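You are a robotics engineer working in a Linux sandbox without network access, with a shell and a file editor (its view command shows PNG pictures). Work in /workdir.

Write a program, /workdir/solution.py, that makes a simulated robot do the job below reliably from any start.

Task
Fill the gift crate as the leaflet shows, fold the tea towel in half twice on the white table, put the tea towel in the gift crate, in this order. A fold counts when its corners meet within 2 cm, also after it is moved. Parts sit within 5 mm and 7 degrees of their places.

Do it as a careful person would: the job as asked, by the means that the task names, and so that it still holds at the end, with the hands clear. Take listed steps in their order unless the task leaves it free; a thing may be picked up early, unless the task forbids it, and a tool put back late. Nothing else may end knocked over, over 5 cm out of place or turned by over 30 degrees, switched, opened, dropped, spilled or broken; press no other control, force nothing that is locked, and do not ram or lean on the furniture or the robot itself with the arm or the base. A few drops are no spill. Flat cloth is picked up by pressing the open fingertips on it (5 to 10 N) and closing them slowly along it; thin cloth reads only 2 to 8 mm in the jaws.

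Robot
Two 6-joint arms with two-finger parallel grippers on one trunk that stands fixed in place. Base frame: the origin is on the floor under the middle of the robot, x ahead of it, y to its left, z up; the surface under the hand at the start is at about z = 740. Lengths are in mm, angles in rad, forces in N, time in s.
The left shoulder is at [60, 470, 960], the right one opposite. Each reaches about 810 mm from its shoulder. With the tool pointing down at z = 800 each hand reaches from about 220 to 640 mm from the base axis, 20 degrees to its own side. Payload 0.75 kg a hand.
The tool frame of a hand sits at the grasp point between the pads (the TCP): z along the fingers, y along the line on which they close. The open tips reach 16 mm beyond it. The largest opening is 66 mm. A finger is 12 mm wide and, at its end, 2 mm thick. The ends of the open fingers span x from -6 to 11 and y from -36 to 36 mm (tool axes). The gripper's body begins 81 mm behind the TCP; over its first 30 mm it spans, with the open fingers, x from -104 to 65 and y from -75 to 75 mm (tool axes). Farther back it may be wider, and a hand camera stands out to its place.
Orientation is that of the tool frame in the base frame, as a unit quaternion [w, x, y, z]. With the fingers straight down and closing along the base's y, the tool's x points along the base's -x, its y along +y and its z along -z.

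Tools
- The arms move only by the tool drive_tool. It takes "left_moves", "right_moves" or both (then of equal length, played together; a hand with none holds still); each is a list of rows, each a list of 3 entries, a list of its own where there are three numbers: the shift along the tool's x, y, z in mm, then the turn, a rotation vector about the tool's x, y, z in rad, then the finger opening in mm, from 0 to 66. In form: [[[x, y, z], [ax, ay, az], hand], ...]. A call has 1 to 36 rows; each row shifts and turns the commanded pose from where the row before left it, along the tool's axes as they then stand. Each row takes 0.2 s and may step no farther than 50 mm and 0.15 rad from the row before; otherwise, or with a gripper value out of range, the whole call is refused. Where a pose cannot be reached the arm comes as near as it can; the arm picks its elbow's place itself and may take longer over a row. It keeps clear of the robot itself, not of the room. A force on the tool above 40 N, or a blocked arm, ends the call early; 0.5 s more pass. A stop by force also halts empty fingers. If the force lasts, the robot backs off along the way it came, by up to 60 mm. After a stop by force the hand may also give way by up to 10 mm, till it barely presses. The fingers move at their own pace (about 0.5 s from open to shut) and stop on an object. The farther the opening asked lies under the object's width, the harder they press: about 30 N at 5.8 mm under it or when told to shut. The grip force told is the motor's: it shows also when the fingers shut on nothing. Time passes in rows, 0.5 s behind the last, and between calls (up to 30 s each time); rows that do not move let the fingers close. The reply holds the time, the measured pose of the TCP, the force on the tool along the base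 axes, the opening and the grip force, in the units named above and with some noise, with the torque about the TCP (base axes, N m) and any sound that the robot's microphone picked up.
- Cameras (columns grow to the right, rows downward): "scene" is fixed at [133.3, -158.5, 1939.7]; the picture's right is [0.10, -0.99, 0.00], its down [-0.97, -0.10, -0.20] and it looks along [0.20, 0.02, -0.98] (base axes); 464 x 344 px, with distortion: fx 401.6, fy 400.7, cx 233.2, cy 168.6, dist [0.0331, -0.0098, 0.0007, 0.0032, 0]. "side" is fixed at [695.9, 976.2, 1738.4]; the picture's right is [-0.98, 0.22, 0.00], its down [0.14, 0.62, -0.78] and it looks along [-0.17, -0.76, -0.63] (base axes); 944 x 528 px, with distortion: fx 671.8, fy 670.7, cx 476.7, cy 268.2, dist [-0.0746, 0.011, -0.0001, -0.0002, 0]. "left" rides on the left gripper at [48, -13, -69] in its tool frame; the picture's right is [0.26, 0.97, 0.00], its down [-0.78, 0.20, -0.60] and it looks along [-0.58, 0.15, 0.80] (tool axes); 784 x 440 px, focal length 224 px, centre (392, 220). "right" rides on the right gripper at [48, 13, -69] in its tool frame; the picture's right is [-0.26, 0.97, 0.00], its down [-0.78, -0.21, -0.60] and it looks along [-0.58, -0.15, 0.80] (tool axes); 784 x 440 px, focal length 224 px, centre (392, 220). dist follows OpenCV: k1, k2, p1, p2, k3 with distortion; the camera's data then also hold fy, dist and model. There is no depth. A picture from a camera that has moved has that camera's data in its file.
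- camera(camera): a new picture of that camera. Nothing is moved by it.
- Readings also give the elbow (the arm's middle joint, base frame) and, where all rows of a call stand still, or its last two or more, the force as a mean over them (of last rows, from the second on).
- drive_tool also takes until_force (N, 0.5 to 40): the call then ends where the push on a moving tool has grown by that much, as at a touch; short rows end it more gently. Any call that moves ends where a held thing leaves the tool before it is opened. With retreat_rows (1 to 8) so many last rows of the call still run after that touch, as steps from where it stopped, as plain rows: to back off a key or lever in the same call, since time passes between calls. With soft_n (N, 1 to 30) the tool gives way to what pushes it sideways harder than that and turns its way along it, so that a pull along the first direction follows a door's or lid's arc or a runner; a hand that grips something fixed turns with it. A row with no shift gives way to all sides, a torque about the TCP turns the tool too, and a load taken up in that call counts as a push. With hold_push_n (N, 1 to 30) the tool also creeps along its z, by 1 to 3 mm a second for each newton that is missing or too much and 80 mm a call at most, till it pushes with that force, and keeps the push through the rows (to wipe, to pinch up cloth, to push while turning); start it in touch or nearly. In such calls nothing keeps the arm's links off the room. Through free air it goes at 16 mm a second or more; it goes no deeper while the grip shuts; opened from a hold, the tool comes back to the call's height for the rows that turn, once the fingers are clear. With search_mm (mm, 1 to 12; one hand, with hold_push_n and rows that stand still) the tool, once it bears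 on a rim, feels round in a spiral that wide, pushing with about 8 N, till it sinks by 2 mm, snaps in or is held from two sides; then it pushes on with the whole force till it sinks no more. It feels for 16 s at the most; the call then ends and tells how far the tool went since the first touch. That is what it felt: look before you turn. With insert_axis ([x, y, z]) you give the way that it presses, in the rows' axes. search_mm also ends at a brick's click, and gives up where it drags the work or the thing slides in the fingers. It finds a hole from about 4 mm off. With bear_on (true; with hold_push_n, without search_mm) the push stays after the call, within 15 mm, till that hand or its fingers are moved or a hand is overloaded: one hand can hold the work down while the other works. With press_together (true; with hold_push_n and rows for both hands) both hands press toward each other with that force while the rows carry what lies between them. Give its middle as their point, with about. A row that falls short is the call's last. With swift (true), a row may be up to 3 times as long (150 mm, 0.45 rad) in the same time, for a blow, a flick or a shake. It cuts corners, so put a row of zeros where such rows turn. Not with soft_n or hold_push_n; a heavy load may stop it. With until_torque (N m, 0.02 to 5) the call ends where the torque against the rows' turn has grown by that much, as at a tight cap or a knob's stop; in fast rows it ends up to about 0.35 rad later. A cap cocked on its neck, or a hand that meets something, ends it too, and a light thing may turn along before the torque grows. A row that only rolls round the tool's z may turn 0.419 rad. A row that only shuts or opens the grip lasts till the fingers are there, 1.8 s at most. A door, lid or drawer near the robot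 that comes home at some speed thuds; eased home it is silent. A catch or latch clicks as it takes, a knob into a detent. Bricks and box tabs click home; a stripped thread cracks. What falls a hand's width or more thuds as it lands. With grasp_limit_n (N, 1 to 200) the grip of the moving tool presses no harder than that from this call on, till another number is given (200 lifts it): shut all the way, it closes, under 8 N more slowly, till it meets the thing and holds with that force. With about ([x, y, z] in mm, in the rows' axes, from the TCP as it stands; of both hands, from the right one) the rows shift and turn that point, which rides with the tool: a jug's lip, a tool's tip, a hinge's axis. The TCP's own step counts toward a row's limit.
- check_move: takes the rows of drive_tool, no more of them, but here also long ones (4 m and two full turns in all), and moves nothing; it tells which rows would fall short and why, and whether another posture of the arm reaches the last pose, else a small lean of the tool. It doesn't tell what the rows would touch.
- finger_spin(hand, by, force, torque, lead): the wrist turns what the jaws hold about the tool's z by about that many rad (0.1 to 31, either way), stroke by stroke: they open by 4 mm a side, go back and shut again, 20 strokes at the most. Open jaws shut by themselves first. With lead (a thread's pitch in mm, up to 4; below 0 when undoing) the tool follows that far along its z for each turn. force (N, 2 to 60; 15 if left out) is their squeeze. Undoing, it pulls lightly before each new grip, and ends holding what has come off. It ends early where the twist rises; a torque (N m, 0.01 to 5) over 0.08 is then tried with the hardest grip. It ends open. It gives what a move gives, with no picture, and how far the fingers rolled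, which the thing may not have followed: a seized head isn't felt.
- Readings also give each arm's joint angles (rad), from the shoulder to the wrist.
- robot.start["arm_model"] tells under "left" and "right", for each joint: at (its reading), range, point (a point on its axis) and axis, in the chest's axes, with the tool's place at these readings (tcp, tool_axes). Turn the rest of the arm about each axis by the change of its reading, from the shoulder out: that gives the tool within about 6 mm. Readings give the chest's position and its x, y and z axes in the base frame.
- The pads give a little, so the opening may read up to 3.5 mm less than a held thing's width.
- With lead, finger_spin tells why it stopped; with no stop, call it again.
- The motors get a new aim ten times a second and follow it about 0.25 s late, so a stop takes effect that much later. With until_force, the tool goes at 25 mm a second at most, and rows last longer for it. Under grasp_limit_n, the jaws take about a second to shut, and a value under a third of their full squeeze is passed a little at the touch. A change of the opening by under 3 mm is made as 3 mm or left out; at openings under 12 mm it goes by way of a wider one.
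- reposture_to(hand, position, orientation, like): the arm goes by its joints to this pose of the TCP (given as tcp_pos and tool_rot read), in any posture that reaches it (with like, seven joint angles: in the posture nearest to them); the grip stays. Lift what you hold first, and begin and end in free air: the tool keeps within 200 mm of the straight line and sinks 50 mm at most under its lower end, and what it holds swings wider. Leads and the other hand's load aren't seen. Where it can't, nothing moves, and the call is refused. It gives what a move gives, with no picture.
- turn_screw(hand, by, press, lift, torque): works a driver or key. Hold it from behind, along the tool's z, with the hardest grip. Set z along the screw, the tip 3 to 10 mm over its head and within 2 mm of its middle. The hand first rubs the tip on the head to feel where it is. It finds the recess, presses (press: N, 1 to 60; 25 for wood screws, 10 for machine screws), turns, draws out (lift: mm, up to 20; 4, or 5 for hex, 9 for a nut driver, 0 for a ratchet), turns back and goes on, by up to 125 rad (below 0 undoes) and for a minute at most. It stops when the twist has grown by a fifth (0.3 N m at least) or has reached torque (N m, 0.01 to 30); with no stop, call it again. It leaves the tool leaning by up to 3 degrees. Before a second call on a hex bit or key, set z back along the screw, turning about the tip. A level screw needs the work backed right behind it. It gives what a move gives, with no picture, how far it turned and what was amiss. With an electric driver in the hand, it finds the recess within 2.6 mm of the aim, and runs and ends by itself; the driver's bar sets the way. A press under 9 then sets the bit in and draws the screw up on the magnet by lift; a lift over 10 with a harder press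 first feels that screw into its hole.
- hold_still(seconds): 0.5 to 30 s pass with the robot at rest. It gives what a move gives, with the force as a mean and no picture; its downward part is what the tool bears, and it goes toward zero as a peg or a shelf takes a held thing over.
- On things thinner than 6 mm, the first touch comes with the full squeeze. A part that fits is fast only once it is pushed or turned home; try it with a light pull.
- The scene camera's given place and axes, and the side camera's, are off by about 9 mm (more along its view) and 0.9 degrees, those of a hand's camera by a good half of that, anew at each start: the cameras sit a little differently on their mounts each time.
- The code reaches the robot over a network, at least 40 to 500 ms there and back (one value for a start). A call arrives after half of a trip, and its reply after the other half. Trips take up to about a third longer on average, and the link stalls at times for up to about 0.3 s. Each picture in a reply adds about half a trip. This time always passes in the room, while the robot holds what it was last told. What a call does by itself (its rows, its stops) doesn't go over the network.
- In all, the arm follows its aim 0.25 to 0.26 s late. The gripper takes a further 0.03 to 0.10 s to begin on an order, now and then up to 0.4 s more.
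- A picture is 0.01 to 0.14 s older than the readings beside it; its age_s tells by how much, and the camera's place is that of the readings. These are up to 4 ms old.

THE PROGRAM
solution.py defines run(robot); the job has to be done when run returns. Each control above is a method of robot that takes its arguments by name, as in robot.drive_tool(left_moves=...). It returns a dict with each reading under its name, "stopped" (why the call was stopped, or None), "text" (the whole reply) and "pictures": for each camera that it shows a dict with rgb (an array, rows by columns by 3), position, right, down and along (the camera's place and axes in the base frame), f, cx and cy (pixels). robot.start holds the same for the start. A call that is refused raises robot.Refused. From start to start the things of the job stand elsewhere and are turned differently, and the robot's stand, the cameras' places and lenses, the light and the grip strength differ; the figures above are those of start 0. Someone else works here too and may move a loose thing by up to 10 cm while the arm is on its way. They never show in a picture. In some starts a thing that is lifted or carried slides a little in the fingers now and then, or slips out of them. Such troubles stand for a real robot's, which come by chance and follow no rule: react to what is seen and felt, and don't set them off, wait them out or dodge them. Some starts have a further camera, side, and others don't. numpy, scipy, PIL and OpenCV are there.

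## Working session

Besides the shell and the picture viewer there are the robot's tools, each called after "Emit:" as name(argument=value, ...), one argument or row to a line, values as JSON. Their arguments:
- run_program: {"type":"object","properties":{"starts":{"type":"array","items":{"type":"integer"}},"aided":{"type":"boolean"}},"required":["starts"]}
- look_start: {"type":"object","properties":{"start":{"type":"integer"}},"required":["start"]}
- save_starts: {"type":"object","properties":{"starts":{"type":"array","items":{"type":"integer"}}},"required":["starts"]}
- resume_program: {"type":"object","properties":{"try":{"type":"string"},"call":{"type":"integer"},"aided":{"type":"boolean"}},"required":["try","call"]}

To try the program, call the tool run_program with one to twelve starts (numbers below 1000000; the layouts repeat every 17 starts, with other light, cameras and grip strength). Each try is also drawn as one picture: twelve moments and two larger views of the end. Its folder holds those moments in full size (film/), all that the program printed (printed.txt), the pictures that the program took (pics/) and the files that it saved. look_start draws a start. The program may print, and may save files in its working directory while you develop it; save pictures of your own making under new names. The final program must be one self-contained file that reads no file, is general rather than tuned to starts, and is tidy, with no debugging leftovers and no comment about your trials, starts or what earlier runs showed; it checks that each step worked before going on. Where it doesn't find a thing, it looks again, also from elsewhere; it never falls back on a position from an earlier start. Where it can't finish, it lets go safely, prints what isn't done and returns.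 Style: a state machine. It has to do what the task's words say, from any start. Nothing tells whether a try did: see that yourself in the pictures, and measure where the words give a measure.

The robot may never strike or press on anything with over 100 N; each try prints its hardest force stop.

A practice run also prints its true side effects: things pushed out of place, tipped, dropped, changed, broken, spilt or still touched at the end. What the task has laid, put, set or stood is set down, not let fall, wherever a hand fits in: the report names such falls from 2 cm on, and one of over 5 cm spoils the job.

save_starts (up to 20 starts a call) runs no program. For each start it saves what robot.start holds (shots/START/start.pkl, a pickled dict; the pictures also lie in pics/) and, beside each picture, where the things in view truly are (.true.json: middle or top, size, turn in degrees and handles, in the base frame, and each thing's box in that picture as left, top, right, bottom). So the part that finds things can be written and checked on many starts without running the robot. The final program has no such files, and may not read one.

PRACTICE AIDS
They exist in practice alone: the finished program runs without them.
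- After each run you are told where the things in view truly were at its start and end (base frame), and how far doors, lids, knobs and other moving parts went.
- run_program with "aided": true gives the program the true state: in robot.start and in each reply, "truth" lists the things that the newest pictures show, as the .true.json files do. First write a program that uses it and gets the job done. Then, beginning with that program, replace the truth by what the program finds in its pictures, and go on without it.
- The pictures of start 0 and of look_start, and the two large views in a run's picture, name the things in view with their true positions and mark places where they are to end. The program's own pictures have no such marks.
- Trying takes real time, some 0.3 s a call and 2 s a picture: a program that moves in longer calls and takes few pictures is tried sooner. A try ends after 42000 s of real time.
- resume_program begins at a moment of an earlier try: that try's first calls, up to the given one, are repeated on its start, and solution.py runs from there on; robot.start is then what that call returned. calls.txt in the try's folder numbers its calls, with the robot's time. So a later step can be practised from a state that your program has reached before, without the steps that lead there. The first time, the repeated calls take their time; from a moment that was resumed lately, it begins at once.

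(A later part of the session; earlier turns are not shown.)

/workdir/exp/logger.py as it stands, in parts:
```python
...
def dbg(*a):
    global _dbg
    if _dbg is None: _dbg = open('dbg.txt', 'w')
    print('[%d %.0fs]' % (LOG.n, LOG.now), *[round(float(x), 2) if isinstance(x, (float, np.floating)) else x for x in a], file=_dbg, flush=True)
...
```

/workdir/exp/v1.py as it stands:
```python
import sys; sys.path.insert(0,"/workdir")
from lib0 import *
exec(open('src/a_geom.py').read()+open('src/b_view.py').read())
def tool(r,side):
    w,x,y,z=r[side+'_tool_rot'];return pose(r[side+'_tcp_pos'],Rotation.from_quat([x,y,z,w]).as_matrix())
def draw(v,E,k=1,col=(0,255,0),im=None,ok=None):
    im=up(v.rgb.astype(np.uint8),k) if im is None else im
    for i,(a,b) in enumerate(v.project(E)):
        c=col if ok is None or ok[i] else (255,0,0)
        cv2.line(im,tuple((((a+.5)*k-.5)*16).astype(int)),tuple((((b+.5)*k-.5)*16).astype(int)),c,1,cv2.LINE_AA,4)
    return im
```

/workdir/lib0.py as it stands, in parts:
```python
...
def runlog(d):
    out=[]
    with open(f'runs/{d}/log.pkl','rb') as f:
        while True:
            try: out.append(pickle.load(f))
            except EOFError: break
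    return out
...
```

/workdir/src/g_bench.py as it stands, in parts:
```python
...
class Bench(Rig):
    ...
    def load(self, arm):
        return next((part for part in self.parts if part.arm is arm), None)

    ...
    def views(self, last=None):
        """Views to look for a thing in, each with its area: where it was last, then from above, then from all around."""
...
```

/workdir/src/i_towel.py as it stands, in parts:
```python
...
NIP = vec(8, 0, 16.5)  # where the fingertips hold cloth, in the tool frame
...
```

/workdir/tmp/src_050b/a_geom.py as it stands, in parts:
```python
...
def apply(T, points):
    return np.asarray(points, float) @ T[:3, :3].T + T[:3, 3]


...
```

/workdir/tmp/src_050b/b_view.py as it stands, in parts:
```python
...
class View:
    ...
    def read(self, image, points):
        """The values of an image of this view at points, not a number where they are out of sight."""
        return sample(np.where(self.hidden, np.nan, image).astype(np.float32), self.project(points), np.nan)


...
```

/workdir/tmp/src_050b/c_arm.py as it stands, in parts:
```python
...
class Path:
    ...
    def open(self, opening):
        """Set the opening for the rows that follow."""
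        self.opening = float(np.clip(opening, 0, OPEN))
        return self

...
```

View /workdir/tmp/a.png

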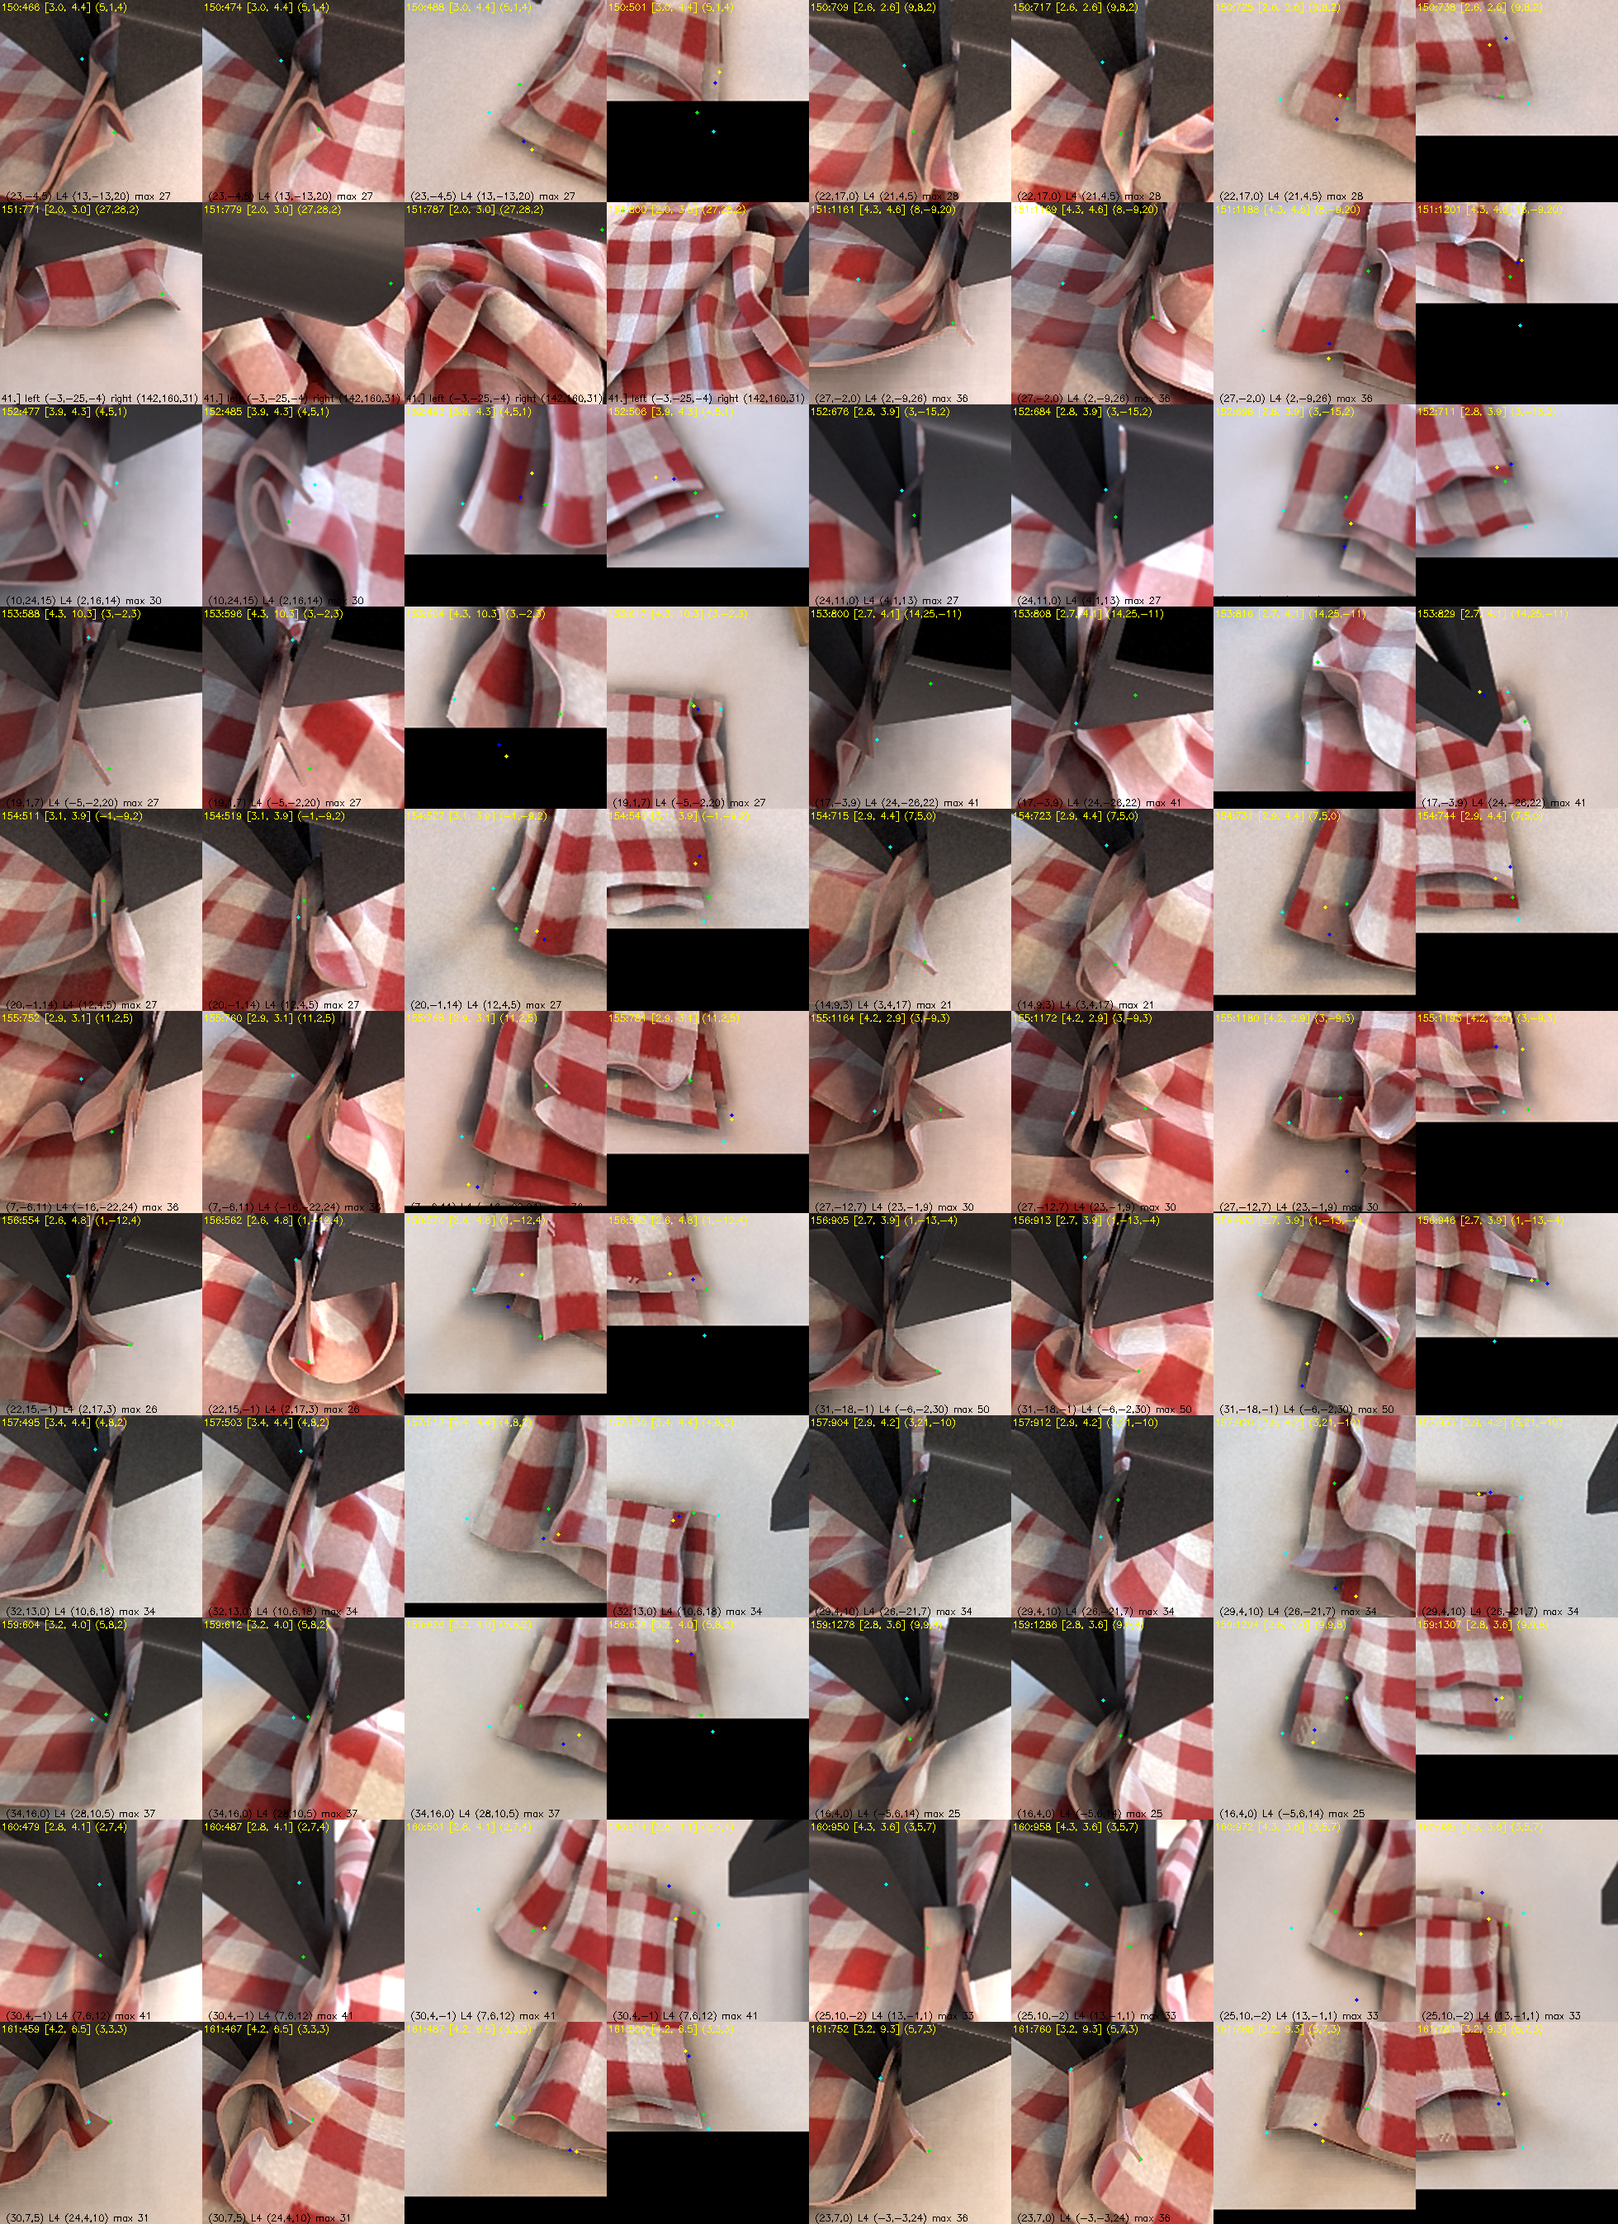

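```bash
cd /workdir && cat tmp/f3.py; cat exp/v2.py; cat exp/logger.py
```

```text
"rectified crops of finished second folds (portrait k)"
exec(open('exp/v2.py').read())
import re
ims=[];k=int(sys.argv[2])
for run in sorted(glob.glob('runs/%s*'%sys.argv[1])):
    d=run.split('/')[-1];txt=open(run+'/dbg.txt').read().split('\n');jobs=[];N=lambda l:int(re.match(r'\[(\d+)',l)[1])
    have=sorted(int(f.split('/')[-1].split('_')[0]) for f in glob.glob(run+'/im/*'))
    for i,l in enumerate(txt):
        if '== SECOND_FOLD' in l:
            o=[int(x) for x in [m for m in txt[:i] if 'F1 order' in m][-1].split()[-4:]]
            res=[m for m in txt[i:i+60] if 'FOLDED [' in m][:1]
            if res: jobs.append((o,[n for n in have if n>N(res[0])][k],res[0].split('L3')[-1][-44:].replace(', ',',')))
    V=calviews(d,only=[j[1] for j in jobs])
    for o,n,res in jobs:
        v=V[n];C=np.array(v.truth['tea towel']['own_corners'])[o]+(3,-2,0);c=at_height(C[0],746);K=1.25
        im=rect(v,c,-EY,EX,(-25,235),(-180,25),K,1000) if k==0 else rect(v,c,-EY,EX,(-20,110),(-85,20),2*K,1000)
        for i,p in enumerate(C-c): cv2.circle(im,(int((25-p[1])*K),int((25-p[0])*K)) if k==0 else (int((20-p[1])*2*K),int((20-p[0])*2*K)),2,[(255,255,0),(0,0,255),(0,255,255),(0,255,0)][i],-1)
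        cv2.putText(im,d[-3:]+':%d '%n+res,(1,im.shape[0]-4),0,.38,(255,255,0),1);ims.append(im)
save('tmp/a.png',grid(ims,6))
import sys, os; sys.path.insert(0,"/workdir")
from lib0 import *
for _f in sorted(glob.glob('src/*.py')): exec(compile(open(_f).read(),_f,'exec'))
exec('def tool'+open('exp/v1.py').read().split('def tool')[1])
def g6(g): return np.r_[g[:3], g[3:] / DEG].round(1)
def calviews(d,final=True,only=None):
    "dict n -> calibrated View (with .cam .tool .truth .read)"
    C=pickle.load(open(f'runs/{d}/views.pkl','rb'));out={};th={}
    for n,name,kw,r,t in runlog(d):
        if 'left_tcp_pos' in r:last=r
        for t in r.get('truth') or []: th[t['name']+('_top' if 'top' in t else '')]=t
        if n in C and (only is None or n in only):
            (c,p),=r['pictures'].items();p=dict(p,rgb=rd(f'runs/{d}/'+p['rgb']));v=View(p,C[n][0 if final else 1]);v.picture=p
            v.hidden=np.unpackbits(C[n][2])[:v.hidden.size].reshape(v.hidden.shape)*255;v.cam=c;v.arm=None if c=='scene' else c;v.tool=C[n][3];v.truth=dict(th);v.rd=last;v.n=n;out[n]=v
    return out
def tpose(t,z=740): return pose(at_height(t['centre'],z),rot(t['yaw']*DEG*UP))
def bright(im): return np.clip(im*min(2.5,200/np.percentile(im,90)),0,255).astype(np.uint8)
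def rect(v,o,u,w,ur,wr,k,g=10,gamma=1):
    a,b=np.meshgrid(np.arange(ur[0],ur[1],1/k),np.arange(wr[1],wr[0],-1/k))
    px=v.project(o+a[...,None]*u+b[...,None]*w).astype(np.float32)
    im=bright(255*(np.maximum(cv2.remap(v.rgb,px,None,cv2.INTER_CUBIC),0)/255)**gamma)
    for x in range(int(np.ceil(ur[0]/g))*g,ur[1],g): im[::6,int((x-ur[0])*k)]=(0,255,0) if x else (0,0,255); cv2.putText(im,str(x),(int((x-ur[0])*k),10),0,.33,(255,0,255))
    for y in range(int(np.ceil(wr[0]/g+.01))*g,wr[1],g): im[int((wr[1]-y)*k),::6]=(0,255,0); cv2.putText(im,str(y),(0,int((wr[1]-y)*k)),0,.33,(255,0,255))
    return im

import pickle as _pk, time as _time
np.set_printoptions(precision=2, suppress=True, linewidth=200)
class _Log:
    def __init__(s, robot):
        s._r = robot; s.start = robot.start; s.Refused = robot.Refused; s.n = 0
        s.f = open('log.pkl', 'wb'); s.t0 = _time.time(); s.truth = {}; s.now = 0
        import os; os.makedirs('im', exist_ok=True)
        s._put('start', {}, robot.start)
    def _put(s, name, kw, r):
        d = dict(r); d['pictures'] = {}
        s.now = r.get('time_s', s.now)
        for t in r.get('truth') or []: s.truth[t['name'] + ('_top' if 'top' in t else '')] = t
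        for c, p in (r.get('pictures') or {}).items():
            fn = 'im/%03d_%s.png' % (s.n, c); cv2.imwrite(fn, np.ascontiguousarray(p['rgb'][..., ::-1]))
            d['pictures'][c] = dict(p, rgb=fn)
        _pk.dump((s.n, name, kw, d, _time.time() - s.t0), s.f); s.f.flush()
    def __getattr__(s, name):
        def call(**kw):
            r = getattr(s._r, name)(**kw); s.n += 1; s._put(name, kw, r); return r
        return call
_run = run
def run(robot):
    global LOG
    LOG = _Log(robot); print('began', _time.strftime('%H:%M:%S'))
    try: _run(LOG)
    finally: print('ended', _time.strftime('%H:%M:%S'), 'real', round(_time.time() - LOG.t0), 'cpu', round(_time.process_time()), 'sim', LOG.now)
_dbg = None
def dbg(*a):
    global _dbg
    if _dbg is None: _dbg = open('dbg.txt', 'w')
    print('[%d %.0fs]' % (LOG.n, LOG.now), *[round(float(x), 2) if isinstance(x, (float, np.floating)) else x for x in a], file=_dbg, flush=True)
_views = []
_look = Rig.look
def _look2(self, arm=None, alone=False):
    v = _look(self, arm, alone); v.n = LOG.n
    _views.append((LOG.n, v.placed, v.owner, v.T.copy(), np.packbits(v.hidden > 0), None if arm is None else arm.pose)); return v
Rig.look = _look2
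_run2 = run
def run(robot):
    try: _run2(robot)
    finally: _pk.dump({n: (pl(o.error), T, h, P) for n, pl, o, T, h, P in _views}, open('views.pkl', 'wb'))
```

```bash
cd /workdir && cat > tmp/f4.py <<'E'
"f4.py RUNPREFIX: left fingertip and corners at F2 set / opened / done"
exec(open('exp/v2.py').read())
import re
r=lambda v:'(%d,%d,%d)'%tuple(np.round(v))
for run in sorted(glob.glob('runs/%s*'%sys.argv[1])):
    d=run.split('/')[-1];txt=open(run+'/dbg.txt').read().split('\n');N=lambda l:int(re.match(r'\[(\d+)',l)[1])
    Vs=pickle.load(open(run+'/views.pkl','rb'));TR={};th=None
    for n,name,kw,rr,t in runlog(d):
        for t in rr.get('truth') or []:
            if t['name']=='tea towel': th=np.array(t['own_corners'])
        TR[n]=th
    for i,l in enumerate(txt):
        if '== SECOND_FOLD' in l:
            o=[int(x) for x in [m for m in txt[:i] if 'F1 order' in m][-1].split()[-4:]]
            j=[k for k in range(i,min(i+70,len(txt))) if 'FOLDED [' in txt[k]][:1]
            if not j: continue
            seg=txt[i:j[0]+1]
            if not any('F2 opened' in m for m in seg): continue
            ns=N([m for m in seg if 'F2 set' in m][-1]);no=N([m for m in seg if 'F2 opened' in m][0]);nd=N(seg[-1])
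            nl=ns-1
            tip=apply(Vs[nl][3],NIP)-(3,-2,0)
            A,B,C=TR[ns][o],TR[no][o],TR[nd][o]
            bite=[m for m in seg if 'F2 bite' in m][0].split()[-1]
            print(d[-3:],'bite',bite[:4],'tip-L1',r(tip-A[0]),'L3-tip',r(A[2]-tip),'L4-tip',r(A[3]-tip),'| base moved',r(B[0]-A[0]),'opened L3-tip',r(B[2]-tip),'L4',r(B[3]-tip),'| done',r(C[2]-tip),r(C[3]-tip))
E
python tmp/f4.py 050; python tmp/f4.py 051
```

```text
138 bite 44.5 tip-L1 (-46,-30,3) L3-tip (4,25,22) L4-tip (-2,17,4) | base moved (0,0,-1) opened L3-tip (45,24,4) L4 (39,30,8) | done (52,24,1) (46,30,7)
139 bite 37.5 tip-L1 (-34,-34,7) L3-tip (2,12,13) L4-tip (-2,17,10) | base moved (-3,2,2) opened L3-tip (24,22,-5) L4 (17,37,1) | done (29,24,-6) (41,36,-4)
142 bite 38.9 tip-L1 (-59,-27,8) L3-tip (-1,16,14) L4-tip (-2,23,-6) | base moved (10,-3,0) opened L3-tip (36,14,11) L4 (16,26,19) | done (37,21,4) (37,33,9)
143 bite 30.6 tip-L1 (-35,-27,9) L3-tip (-1,12,6) L4-tip (-5,19,0) | base moved (2,0,1) opened L3-tip (32,15,9) L4 (26,21,10) | done (36,21,8) (30,27,9)
146 bite 33.3 tip-L1 (-46,-29,7) L3-tip (12,25,23) L4-tip (7,16,18) | base moved (1,1,0) opened L3-tip (40,25,-5) L4 (31,29,1) | done (54,32,-6) (54,32,-4)
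147 bite 34.6 tip-L1 (-37,-32,7) L3-tip (-2,9,13) L4-tip (6,18,7) | base moved (0,0,0) opened L3-tip (46,21,4) L4 (12,33,1) | done (55,28,-5) (16,44,-6)
150 bite 46.7 tip-L1 (-47,-32,9) L3-tip (2,26,29) L4-tip (-6,17,8) | base moved (12,-1,0) opened L3-tip (83,26,-4) L4 (72,17,11) | done (87,26,-4) (77,17,11)
150 bite 46.3 tip-L1 (-38,-29,8) L3-tip (1,15,37) L4-tip (-7,17,21) | base moved (0,0,-1) opened L3-tip (58,46,-9) L4 (32,31,1) | done (61,47,-9) (60,34,-4)
151 bite 55.0 tip-L1 (-51,-37,9) L3-tip (8,27,19) L4-tip (-73,-137,-9) | base moved (-11,-2,0) opened L3-tip (9,34,-6) L4 (-79,-144,-9) | done (63,30,22) (-79,-130,-9)
151 bite 45.1 tip-L1 (-48,-20,10) L3-tip (14,21,13) L4-tip (-2,12,-3) | base moved (0,0,0) opened L3-tip (75,18,-10) L4 (40,6,23) | done (80,17,-10) (55,10,16)
152 bite 42.8 tip-L1 (-28,-28,12) L3-tip (-14,17,13) L4-tip (-9,18,3) | base moved (1,-4,0) opened L3-tip (38,46,5) L4 (18,34,6) | done (42,50,3) (34,42,2)
152 bite 39.7 tip-L1 (-29,-25,8) L3-tip (-1,8,25) L4-tip (-2,4,17) | base moved (0,2,0) opened L3-tip (51,37,-8) L4 (32,26,6) | done (54,42,-8) (34,32,5)
153 bite 29.7 tip-L1 (-17,-30,9) L3-tip (-5,8,21) L4-tip (-14,11,0) | base moved (0,0,0) opened L3-tip (36,28,-1) L4 (7,24,14) | done (40,33,-2) (16,30,11)
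153 bite 38.8 tip-L1 (-26,-33,9) L3-tip (-4,19,15) L4-tip (-14,-16,6) | base moved (-5,-1,0) opened L3-tip (33,21,19) L4 (41,-5,21) | done (36,35,0) (43,12,13)
154 bite 45.0 tip-L1 (-36,-34,6) L3-tip (-1,13,12) L4-tip (-2,10,18) | base moved (-1,2,-3) opened L3-tip (55,35,5) L4 (41,40,-3) | done (61,33,5) (53,38,-4)
154 bite 42.3 tip-L1 (-35,-26,-1) L3-tip (1,16,28) L4-tip (-12,17,1) | base moved (1,2,-5) opened L3-tip (48,37,-2) L4 (26,30,16) | done (61,34,-4) (50,29,10)
155 bite 38.6 tip-L1 (-28,-34,7) L3-tip (3,25,25) L4-tip (1,16,-1) | base moved (1,1,-3) opened L3-tip (35,28,1) L4 (14,10,14) | done (44,28,1) (21,12,14)
155 bite 35.2 tip-L1 (-25,-32,2) L3-tip (2,23,8) L4-tip (-12,14,5) | base moved (1,1,-1) opened L3-tip (50,18,7) L4 (36,15,22) | done (53,20,4) (49,31,6)
156 bite 50.5 tip-L1 (-42,-25,6) L3-tip (-1,12,28) L4-tip (-17,11,10) | base moved (-2,0,0) opened L3-tip (53,40,0) L4 (23,41,3) | done (79,36,-8) (59,38,-4)
156 bite 42.7 tip-L1 (-29,-27,3) L3-tip (1,7,28) L4-tip (-18,18,18) | base moved (3,3,-1) opened L3-tip (60,15,-7) L4 (10,25,28) | done (76,5,-7) (39,21,24)
157 bite 29.6 tip-L1 (-20,-24,9) L3-tip (-1,16,29) L4-tip (-6,13,3) | base moved (0,0,0) opened L3-tip (52,34,-9) L4 (24,27,14) | done (55,38,-9) (33,31,9)
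157 bite 40.4 tip-L1 (-18,-30,10) L3-tip (-5,22,24) L4-tip (4,-10,12) | base moved (-2,3,0) opened L3-tip (41,37,3) L4 (39,8,1) | done (50,36,0) (47,11,-3)
159 bite 31.4 tip-L1 (-23,-23,9) L3-tip (-6,25,28) L4-tip (-1,14,16) | base moved (1,0,0) opened L3-tip (58,37,-9) L4 (48,29,3) | done (59,39,-9) (53,33,-4)
159 bite 32.5 tip-L1 (-36,-29,11) L3-tip (4,7,19) L4-tip (-4,16,15) | base moved (4,-2,0) opened L3-tip (53,30,-9) L4 (30,19,18) | done (56,32,-11) (35,34,3)
160 bite 39.0 tip-L1 (-45,-18,9) L3-tip (8,4,29) L4-tip (2,14,10) | base moved (17,4,-1) opened L3-tip (91,27,-11) L4 (62,29,0) | done (108,25,-11) (85,27,2)
160 bite 36.3 tip-L1 (-31,-14,7) L3-tip (9,7,37) L4-tip (8,3,7) | base moved (0,1,0) opened L3-tip (56,24,-9) L4 (43,13,-5) | done (54,28,-9) (42,17,-6)
161 bite 45.0 tip-L1 (-35,-35,9) L3-tip (-13,22,11) L4-tip (-19,14,9) | base moved (-1,1,0) opened L3-tip (63,42,-3) L4 (58,39,1) | done (66,42,-4) (60,39,1)
161 bite 35.6 tip-L1 (-26,-31,8) L3-tip (-8,23,29) L4-tip (-15,13,-1) | base moved (-1,0,0) opened L3-tip (45,38,-8) L4 (13,25,18) | done (47,40,-8) (21,30,16)
```

```bash
cd /workdir && for r in 050 051; do for f in runs/${r}_start*/dbg.txt; do awk '/== SECOND_FOLD/{p=1; printf "\n%s ", substr(FILENAME,15,3)} /FOLDED|TROUBLE/{p=0} p && /corner left/{sub(/.*corner left /,""); sub(/\[ *[-0-9. ]+\] /,""); printf "%s | ", $0}' $f; done; echo; done | cut -c1-200
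```

```text
136 True -124 6 true [-5. -4.  2.] | 
136 True -122 3 true [-3. -2.  1.] | 
137 True -121 4 true [-9. -2. 14.] | 
137 True -122 8 true [ 3. -6.  1.] | 
138 True -126 1 true [ 1. -0.  1.] | 
138 True -133 2 true [-1.  0.  4.] | 
139 True -130 2 true [-3.  1.  5.] | 
140 True -128 3 true [-3. -2.  3.] | 
140 True -120 8 true [ 2. -5.  6.] | 
141 True -142 7 true [-7. -2.  6.] | 
141 True -126 2 true [-2.  0.  2.] | 
142 True -126 3 true [ 2. -1.  3.] | 
142 True -121 5 true [ 1. -1.  3.] | 
143 True -130 4 true [ 2. -5.  2.] | 
143 True -132 5 true [-0.  1.  6.] | 
144 True -124 2 true [-3.  0.  2.] | 
144 True -129 4 true [-5. -0.  1.] | 
145 True -128 4 true [-1. -0.  1.] | 
145 True -119 3 true [-1.  2.  1.] | 
146 True -132 2 true [-3.  2.  3.] | 
146 True -131 4 true [3. 0. 3.] | 
147 True -132 3 true [-1. -1.  2.] | 
147 True -125 2 true [ 1. -1.  1.] | 

150 True -117 6 true [ 2. -5.  1.] | True -125 8 true [-0. -3.  1.] | True -124 6 true [ 0. -4.  1.] | 
150 True -114 5 true [-2. -3.  7.] | True -128 4 true [-1. -6.  2.] | 
151 True -109 3 true [ 5. -3.  1.] | True -117 1 true [ 5. -2.  1.] | 
151 True -128 5 true [ 1. -4.  1.] | True -138 6 true [-1. -2.  1.] | True -133 6 true [-1. -5.  1.] | True -135 4 true [ 2. -2.  1.] | 
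152 True -118 5 true [-3. -5.  3.] | True -120 3 true [-2. -2.  3.] | 
152 True -102 6 true [ 3. -4.  5.] | True -117 7 true [-0. -8.  2.] | True -117 6 true [-3. -3.  9.] | 
153 True -122 5 true [-4. -5.  2.] | True -123 3 true [-2. -5.  2.] | 
153 False -122 8 true [-6. -6.  4.] | True -108 9 true [-1. -8.  1.] | 
154 True -119 4 true [ 1. -4.  1.] | True -121 3 true [ 1. -2.  4.] | 
154 True -120 6 true [-5. -4.  6.] | True -132 3 true [-1. -4.  9.] | 
155 True -125 2 true [1. 2. 5.] | True -126 3 true [3. 1. 4.] | 
155 True -131 13 true [-3. -1.  3.] | True -131 7 true [-4.  1.  7.] | 
156 True -119 3 true [-2. -0.  2.] | True -125 2 true [-5.  1.  4.] | 
156 True -121 3 true [-4.  0.  4.] | True -130 3 true [-8. -5. 10.] | True -138 3 true [-10.  -5.   8.] | True -134 2 true [-5. -5.  5.] | 
157 True -122 4 true [-1. -2.  3.] | True -128 2 true [-1.  0.  3.] | True -129 3 true [-0. -2.  2.] | 
157 True -121 2 true [-2. -0.  4.] | True -122 2 true [-1. -1.  5.] | 
159 True -121 2 true [-0.  1.  6.] | True -127 3 true [ 1. -1.  4.] | True -131 3 true [0. 0. 3.] | 
159 True -122 3 true [ 2. -2.  1.] | True -125 3 true [ 2. -2.  1.] | 
160 True -123 11 true [ 2. -0.  1.] | True -128 8 true [ 0. -2.  5.] | True -127 7 true [-1. -2.  9.] | 
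160 True -118 5 true [ 5. -2.  1.] | True -126 3 true [4. 0. 3.] | True -112 3 true [ 6. -2.  1.] | 
161 True -118 3 true [-2.  1.  3.] | True -125 2 true [-4.  3.  3.] | True -127 1 true [-3.  3.  3.] | True -126 1 true [-2.  2.  3.] | 
161 True -117 8 true [-4. -0.  1.] | True -117 8 true [-5. -2.  1.] | 
```

```bash
cd /workdir && for f in runs/050_start*/dbg.txt; do grep -h "VARIANT\|F2 set\|F2 drawn\|F2 brushed\|F2 opened\|FOLDED" $f | sed -E 's/\[ *-?[0-9]+\. +-?[0-9]+\. +-?[0-9]+\. *\] ?//g; s/\[[-0-9. ]+\]//g; s/, /,/g' | awk -v s=${f:14:3} '/VARIANT/{printf "\n%s V%s/%s ", s, $(NF-1), $NF} /L3/{for(i=1;i<=NF;i++) if($i=="L3") printf "| %s %s ", $(i+1), $(i+3)} /FOLDED.*L3/{printf "MAX %s", $NF}'; done
```

```text
136 V6/2.5 | (-65,-5,18) (-62,0,8) | (-15,1,13) (-22,5,13) | (-16,9,9) (-22,13,13) | (-18,6,9) (-23,9,13) MAX 27
136 V6/5.0 | (-51,-6,29) (-58,-14,16) | (-15,-2,5) (-13,1,16) | (-17,-2,13) (-15,-2,20) | (-15,-1,7) (-13,2,15) MAX 19
137 V6/5.0 | (-47,-28,9) (-58,-31,-5) | (17,-17,4) (-13,-7,22) | (8,-17,1) (-4,-26,14) | (10,-19,3) (-10,-20,20) MAX 36
137 V14/2.5 
138 V14/2.5 | (-53,-15,13) (-50,-11,5) | (8,-13,7) (4,-13,8) | (0,-15,6) (-7,-15,6) | (2,-14,7) (-4,-15,8) MAX 17
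138 V0/0 | (-42,-5,25) (-48,-13,7) | (-1,-6,8) (-7,0,12) | (-1,-3,5) (-7,3,11) MAX 13
139 V0/0 | (-32,-22,20) (-36,-17,17) | (-7,-14,0) (-14,1,6) | (-6,-13,1) (6,-1,3) MAX 17
139 V6/2.5 
140 V6/2.5 | (-35,-25,20) (-37,-28,21) | (7,-16,13) (-9,-11,5) | (-8,-9,18) (-12,-9,6) | (-7,-10,18) (-12,-9,5) MAX 21
140 V6/5.0 | (-51,-37,46) (-58,-14,8) | (4,-8,9) (-28,-6,17) | (-2,-7,8) (-35,-3,19) | (-2,-6,8) (-35,-1,17) MAX 38
141 V6/5.0 
141 V14/2.5 | (-44,-16,31) (-51,-21,13) | (0,-20,9) (-9,-7,16) | (-1,-28,11) (-25,-15,27) | (0,-29,11) (-27,-8,21) MAX 35
142 V14/2.5 
142 V0/0 | (-60,-11,22) (-61,-4,2) | (-33,-10,19) (-53,2,27) | (-36,-5,12) (-36,7,17) MAX 40
143 V0/0 | (-36,-15,15) (-40,-8,9) | (-5,-12,17) (-11,-6,18) | (-2,-11,16) (-8,-5,17) MAX 19
143 V6/2.5 | (-32,-5,25) (-48,-20,1) | (3,-5,6) (-9,-3,14) | (3,-10,-4) (-16,-7,19) | (2,-10,-4) (-16,-6,19) MAX 29
144 V6/2.5 | (-31,-25,26) (-34,-15,6) | (6,-15,10) (3,-7,12) | (-6,-12,9) (-5,-9,14) | (-5,-13,8) (-5,-5,11) MAX 52
144 V6/5.0 | (-45,-4,30) (-57,-17,2) | (4,-10,27) (-25,-5,29) | (8,-17,19) (-25,6,30) | (8,-17,20) (-25,6,30) MAX 41
145 V6/5.0 | (-51,-12,15) (-49,-6,9) | (-5,-5,16) (-11,-1,15) | (-3,-6,16) (-10,2,13) | (-3,-6,15) (-11,1,14) MAX 17
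145 V14/2.5 | (-41,-74,36) (-57,-27,14) | (11,-71,21) (-8,-5,18) | (1,-69,24) (-11,-6,14) | (1,-70,23) (-13,-5,12) MAX 73
146 V14/2.5 | (-40,-1,30) (-42,4,26) | (15,-13,10) (2,2,11) | (10,-13,8) (4,2,11) | (9,-11,6) (0,6,4) MAX 19
146 V0/0 | (-34,-4,30) (-39,-13,25) | (-7,-5,2) (-16,-1,8) | (-10,3,1) (-10,3,3) MAX 15
147 V0/0 | (-39,-23,20) (-31,-14,14) | (9,-11,11) (-25,1,8) | (15,-7,4) (-24,9,3) MAX 42
147 V6/2.5 | (-38,-62,40) (-48,-24,15) | (-1,-61,6) (-7,-13,18) | (-19,-56,6) (-18,-23,20) | (-18,-57,6) (-16,-25,19) MAX 60
```

```bash
cd /workdir && python tmp/f3.py 051 1
```

```text
(no output)
```

View /workdir/tmp/a.png

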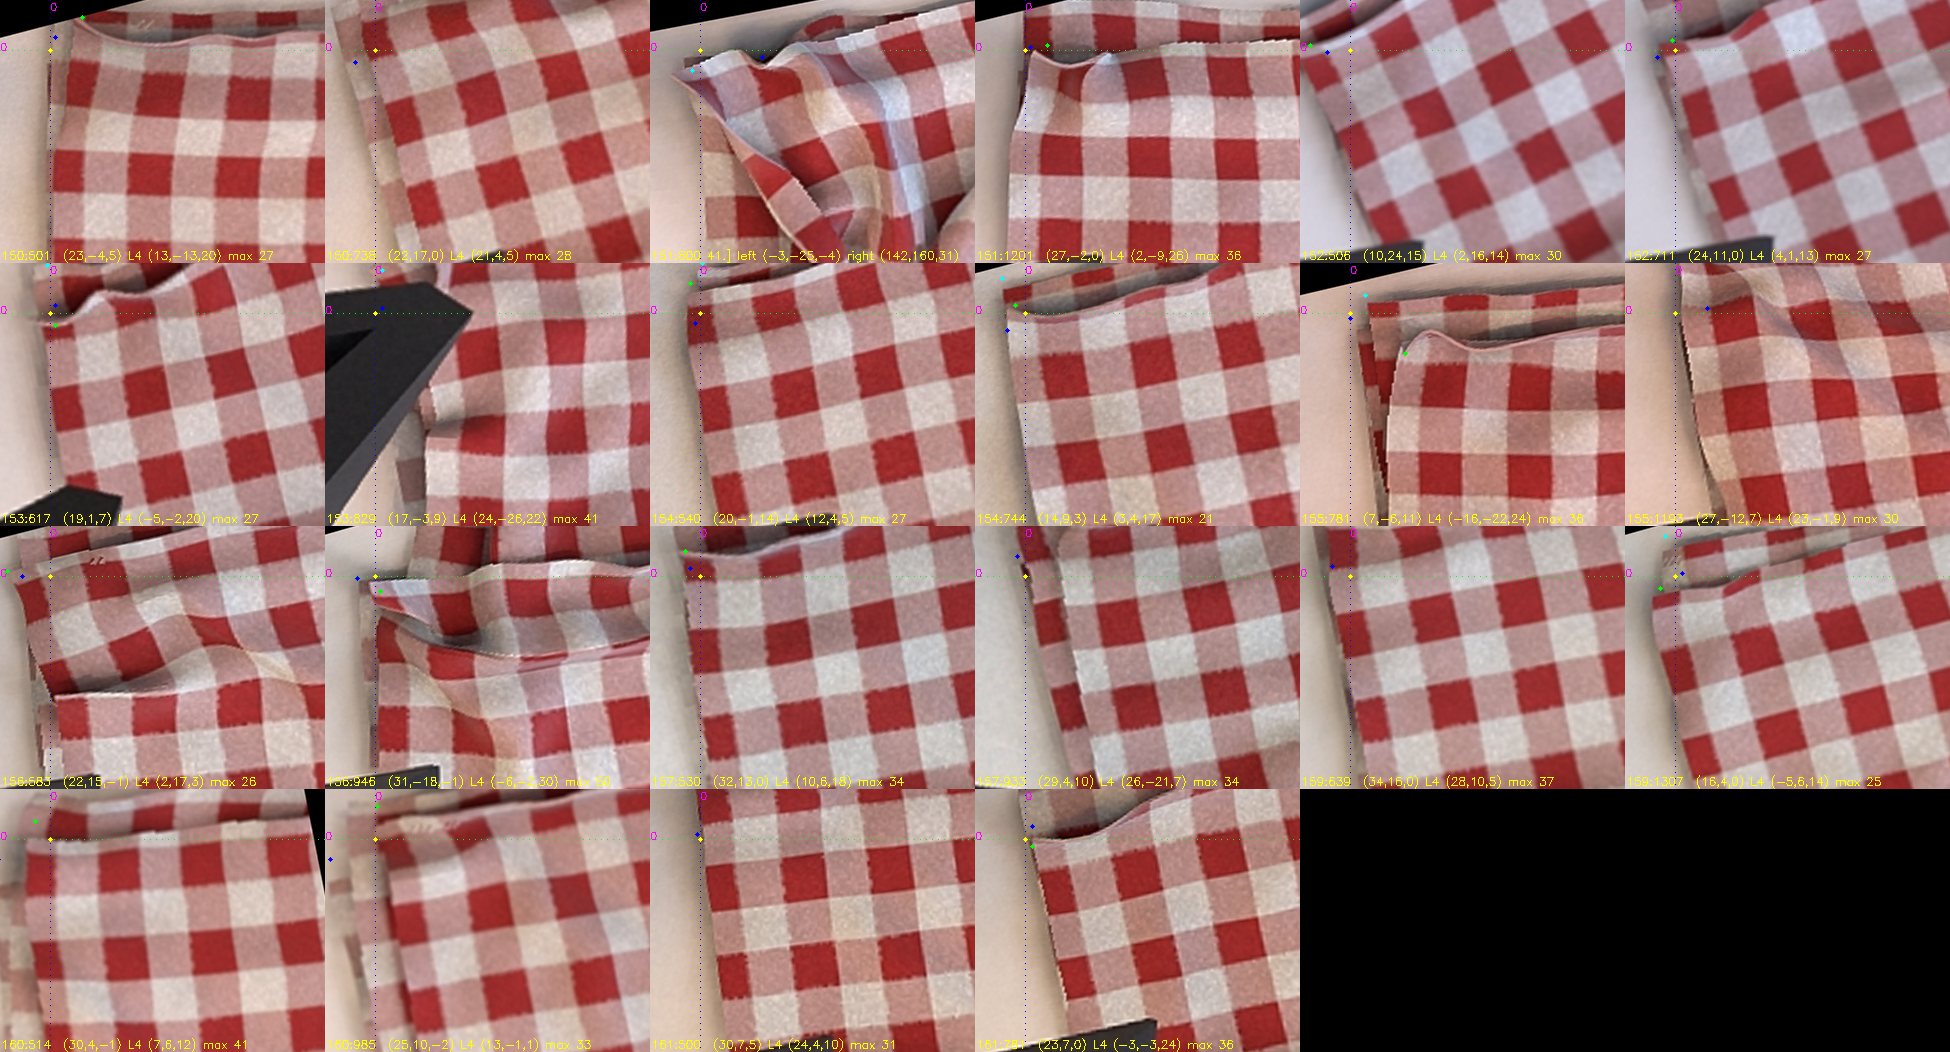

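```bash
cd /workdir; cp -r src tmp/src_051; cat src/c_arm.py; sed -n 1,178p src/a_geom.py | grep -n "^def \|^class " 
```

```text
# --------------------------------------------------------------------------
# The arms: kinematics, shape, and the error between reading and true pose
# --------------------------------------------------------------------------

OPEN = 66.0
TIP = vec(3, 0, 16)  # middle of the fingertips in the tool frame
FLANGE = np.array([[0.0, 0, 1], [0, 1, 0], [-1, 0, 0]])

# One finger in the tool frame, y counted from its pad: straight edges and convex parts.
FINGER_EDGES = [((-2.1, 0.33, 14.7), (-23.6, 6.3, -44.7)), ((7.0, 0.1, 17.95), (-0.2, 0.0, 17.7)),
                ((14.9, 14.75, -12.0), (8.9, 2.35, 17.2)), ((8.0, 2.2, -21.9), (11.3, 4.2, -39.6)),
                ((11.5, 5.9, -50.95), (2.0, 6.2, -50.75))]
FINGER_PARTS = [
    [(8, 0, 18), (-1, 0, 18), (9, 2, 17), (-1, 2, 17), (15, 15, -12), (-12, 15, -12),
     (19, 4, -37), (20, 24, -37), (-26, 7, -50), (-26, 25, -50)],
    [(x, y, z) for x, z in ((20, -36), (28, -44), (30, -50), (19, -80), (-26, -50), (-26, -80)) for y in (5, 27)]]
# The rest of the hand: rail, housing, camera and wrist.
PALM_PARTS = [box((-32, -75, -111), (24, 75, -81)),
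              [(x, y, z) for x, z in ((-104, -97), (-114, -119), (-68, -138), (-32, -134), (-32, -108))
               for y in (-25, 25)],
              box((24, -22, -92), (65, 22, -68)), box((-38, -38, -220), (38, 38, -111))]
PALM = np.vstack(PALM_PARTS)

# Joint zeros, place and tilt of the arm's foot, and the camera's seat: how far each may be off.
ARM_SPREAD = np.r_[vec(0.8, 0.7, 0.7, 2.5, 1.8, 2.5) * DEG, 7, 7, 7, vec(0.15, 0.15) * DEG,
                   3.5, 3.5, 3.5, vec(0.35, 0.35, 0.35) * DEG]
# How far each joint trails its command, and what a stretched arm adds to that.
FRICTION = vec(2.4, 4.0, 6.6, 3.0, 4.0, 1.8) / 1000
STRETCH_FRICTION = vec(0, 9.7, 0, 0, 0, 0) / 1000
STRETCH_SAG = vec(0, 17, 11, 0, 0, 0) / 1000


class Arm:
    def __init__(self, side, start):
        model = start["arm_model"][side]
        self.side = side
        self.outward = 1 if side == "left" else -1
        self.signs = vec(-self.outward, 1, 1, -self.outward, 1, -self.outward)
        points = np.array(model["point"])
        self.shoulder = points[1] + start["chest position"]
        self.upper, self.fore = norm(points[3] - points[1]), norm(points[5] - points[3])
        self.length = norm(model["tcp"] - points[5])
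        self.limits = np.delete(np.array(model["range"]), 2, 0)
        at = np.delete(model["at"], 2) * self.signs
        elbow = points[3] - points[1]
        self.crook = math.atan2(elbow @ toward(at[0]), elbow[2]) - at[1]
        self.error = np.zeros(len(ARM_SPREAD))
        self.read(start)
        self.seat = inv(self.reading) @ camera_pose(start["pictures"][side])
        self.opening = min(self.width, OPEN)
        self.rest()

    def rest(self):
        """Take it that the arm is told to stay where it is."""
        self.command, self.aim = self.reading, self.solve(self.reading)
        self.trim, self.play = np.zeros(6), np.zeros(6)

    def read(self, reply):
        w, x, y, z = reply[self.side + "_tool_rot"]
        self.reading = pose(reply[self.side + "_tcp_pos"], Rotation.from_quat([x, y, z, w]).as_matrix())
        self.joints = np.delete(reply[self.side + "_joint angles"], 2) * self.signs
        self.force = np.array(reply[self.side + "_force"])
        self.width, self.grasp = reply[self.side + "_width"], reply[self.side + "_grasp_force"]

    def links(self, q):
        """Elbow, wrist and tool pose for joint angles."""
        R = rot(q[0] * UP)
        elbow = self.shoulder + R @ rot((q[1] + self.crook) * EY)[:, 2] * self.upper
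        R = R @ rot((q[1] + q[2] - math.pi / 2) * EY)
        wrist = elbow + R[:, 0] * self.fore
        R = R @ rot(q[3] * EX) @ rot(q[4] * EY)
        return elbow, wrist, pose(wrist + R[:, 0] * self.length, R @ rot(q[5] * EX) @ FLANGE)

    def solve(self, T):
        """Joint angles for a tool pose as it is read, or for the nearest one in reach."""
        w = T[:3, 3] - T[:3, 2] * self.length - self.shoulder
        d, rise = min(max(norm(w), 100), self.upper + self.fore - 1), math.asin(w[2] / norm(w))
        lift = rise + math.acos((self.upper ** 2 + d * d - self.fore ** 2) / (2 * self.upper * d))
        pitch = math.acos((self.fore ** 2 + d * d - self.upper ** 2) / (2 * self.fore * d)) - rise
        M = (rot(heading(w) * UP) @ rot(pitch * EY)).T @ T[:3, :3] @ FLANGE.T
        return vec(heading(w), math.pi / 2 - lift - self.crook, pitch + lift + self.crook,
                   math.atan2(M[1, 0], -M[2, 0]), math.acos(min(1, M[0, 0])), math.atan2(M[0, 1], M[0, 2]))

    def foot(self, error):
        return pose(self.shoulder) @ twist(np.r_[error[6:11], 0]) @ pose(-self.shoulder)

    def deviation(self, q, error):
        """The motion that takes the pose read at these joint angles to the true one."""
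        return self.foot(error) @ self.links(q + error[:6])[2] @ inv(self.links(q)[2])

    def joints_for(self, T):
        """The joint readings with which the tool is truly at T."""
        return self.solve(inv(self.foot(self.error)) @ T) - self.error[:6]

    def pose_at(self, q):
        return self.foot(self.error) @ self.links(q + self.error[:6])[2]

    def strain(self, T):
        """How awkward it is to hold the tool at T; infinite where it is out of easy reach."""
        spare = self.upper + self.fore - norm(T[:3, 3] - T[:3, 2] * self.length - self.shoulder - self.error[6:9])
        if not 8 < spare < 470:
            return math.inf
        q = self.joints_for(T)
        if q[4] < 0.22 or (q < self.limits[:, 0] + 0.04).any() or (q > self.limits[:, 1] - 0.04).any():
            return math.inf
        return 3 * ramp(spare, 90, 8) ** 2 + 2 * ramp(q[4], 0.7, 0.22) ** 2 + (q[3] / 2) ** 2 + (q[5] / 3) ** 4

    def between(self, A, B, step, eased=False):
        """Poses after A up to B, about `step` mm apart, with the joints turning evenly and no hump on the way."""
        q0, q1 = self.joints_for(A), self.joints_for(B)

        def at(s):
            T = self.pose_at(q0 + (q1 - q0) * s)
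            return shifted(T, (A[2, 3] + (B[2, 3] - A[2, 3]) * s - T[2, 3]) * UP)
        track = [at(s) for s in np.linspace(0, 1, 7)]
        effort = 6 * max(max(norm(g[:3]), 300 * norm(g[3:])) for g in map(gap, track, track[1:]))
        pace = np.ones(math.ceil(effort / step + 0.01))
        pace = np.r_[0.4, pace, 0.4] if eased else pace
        return [at(s) for s in pace.cumsum() / pace.sum()]

    @property
    def pose(self):
        return self.deviation(self.joints, self.error) @ self.reading

    @property
    def goal(self):
        """The true pose that the arm was last sent to."""
        return self.pose_at(self.aim)

    @property
    def camera(self):
        return nudged(self.seat, self.error[11:])

    def parts(self):
        """Convex parts of the whole arm as it stands."""
        elbow, wrist, _ = self.links(self.joints)
        cube, T = box((-36,) * 3, (36,) * 3), self.pose
        return ([apply(T, part) for part in fingers(FINGER_PARTS, self.width) + PALM_PARTS]
                + [np.vstack([elbow + cube, end + cube]) for end in (wrist, self.shoulder)])


def fingers(shapes, width):
    """Shapes of one finger, placed for both fingers at an opening."""
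    return [(np.array(shape) + EY * width / 2) * (1, side, 1) for side in (-1, 1) for shape in shapes]


@functools.lru_cache(None)
def hand(opening):
    return Solid(*fingers(FINGER_PARTS, opening), *PALM_PARTS)


class Path:
    """Rows for one arm, given as true poses. Each joint is led by as much as its friction holds it back."""

    def __init__(self, arm):
        self.arm, self.rows = arm, []
        self.end, self.opening = arm.goal, arm.opening
        self.trim, self.play, self.wanted = arm.trim, arm.play, arm.aim + arm.trim

    def add(self, T):
        arm = self.arm
        aim = arm.joints_for(T)
        self.play = np.clip(self.play + (aim + self.trim - self.wanted) / 0.0008, -1, 1)
        self.end, self.wanted = T, aim + self.trim
        stretch = norm((T[:3, 3] - 100 * T[:3, 2] - arm.shoulder)[:2]) / 500
        lead = self.play * (FRICTION + stretch * STRETCH_FRICTION) - stretch * STRETCH_SAG
        self.rows.append((arm.links(self.wanted + lead)[2], self.opening, aim, self.trim, self.play))
        return self

    def correct(self, gain=1.0, height=True):
        """Make up for what the arm stands off its goal; with height false, only sideways."""
        arm = self.arm
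        goal = arm.goal if height else pose(at_height(arm.goal[:3, 3], arm.pose[2, 3]), arm.goal[:3, :3])
        self.trim = np.clip(self.trim + gain * (arm.joints_for(goal) - arm.joints_for(arm.pose)), -0.05, 0.05)
        return self

    def open(self, opening):
        """Set the opening for the rows that follow."""
        self.opening = float(np.clip(opening, 0, OPEN))
        return self

    def wait(self, rows):
        for _ in range(rows):
            self.add(self.end)
        return self

    def line(self, T, step=40.0, rows=None):
        """Straight to T, at most `step` mm a row. A correction fades on the way."""
        first, way = self.end, gap(self.end, T)
        rows = rows or math.ceil(max(norm(way[:3]) / step, norm(way[3:]) / min(0.13, step / 150), 1))
        for i in range(rows):
            self.trim = self.trim * (1 - 0.8 * ramp(norm(way[:3]), 70, 130)) ** (1 / rows)
            self.add(nudged(first, way * (i + 1) / rows))
        return self

    def glide(self, T, point, rows):
        """To T with a point of the tool going straight, and the joints turning about evenly."""
        q0, q1, begin, end = *map(self.arm.joints_for, (self.end, T)), apply(self.end, point), apply(T, point)
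        for s in np.arange(1, rows + 1) / rows:
            turned = self.arm.pose_at(q0 + (q1 - q0) * s)
            self.trim = self.trim * (1 - 0.8 * ramp(norm(end - begin), 70, 130)) ** (1 / rows)
            self.add(shifted(turned, begin + (end - begin) * s - apply(turned, point)))
        return self

    def by(self, d, step=40.0):
        return self.line(shifted(self.end, d), step)

    def swing(self, T, step=100.0):
        """To T with all joints turning evenly."""
        track, trim = self.arm.between(self.end, T, step, eased=True), self.trim
        for i, place in enumerate(track, 1):
            self.trim = trim * (1 - i / len(track))
            self.add(place)
        return self
29:def vec(*v):
33:def norm(v):
37:def unit(v):
42:def wrap(angle, period=2 * math.pi):
46:def ramp(x, zero, one):
50:def heading(v):
54:def toward(angle):
58:def at_height(p, z):
62:def rot(v):
66:def rotvec(R):
70:def pose(p=(0, 0, 0), R=np.eye(3)):
76:def level(p, yaw=0.0):
80:def twist(x):
84:def inv(T):
88:def apply(T, points):
92:def shifted(T, d):
96:def nudged(T, x):
101:def gap(A, B):
106:def downward(yaw, lean=0.0, lean_to=None):
112:def tool_yaw(T):
118:def box(lo, hi):
122:def cylinder(radius, low, high, sides=16):
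127:def ellipsoid(radii, height):
132:def pieces(a, b, length):
139:class Solid:
171:def clearance(solid, T, others, far=30.0):
```

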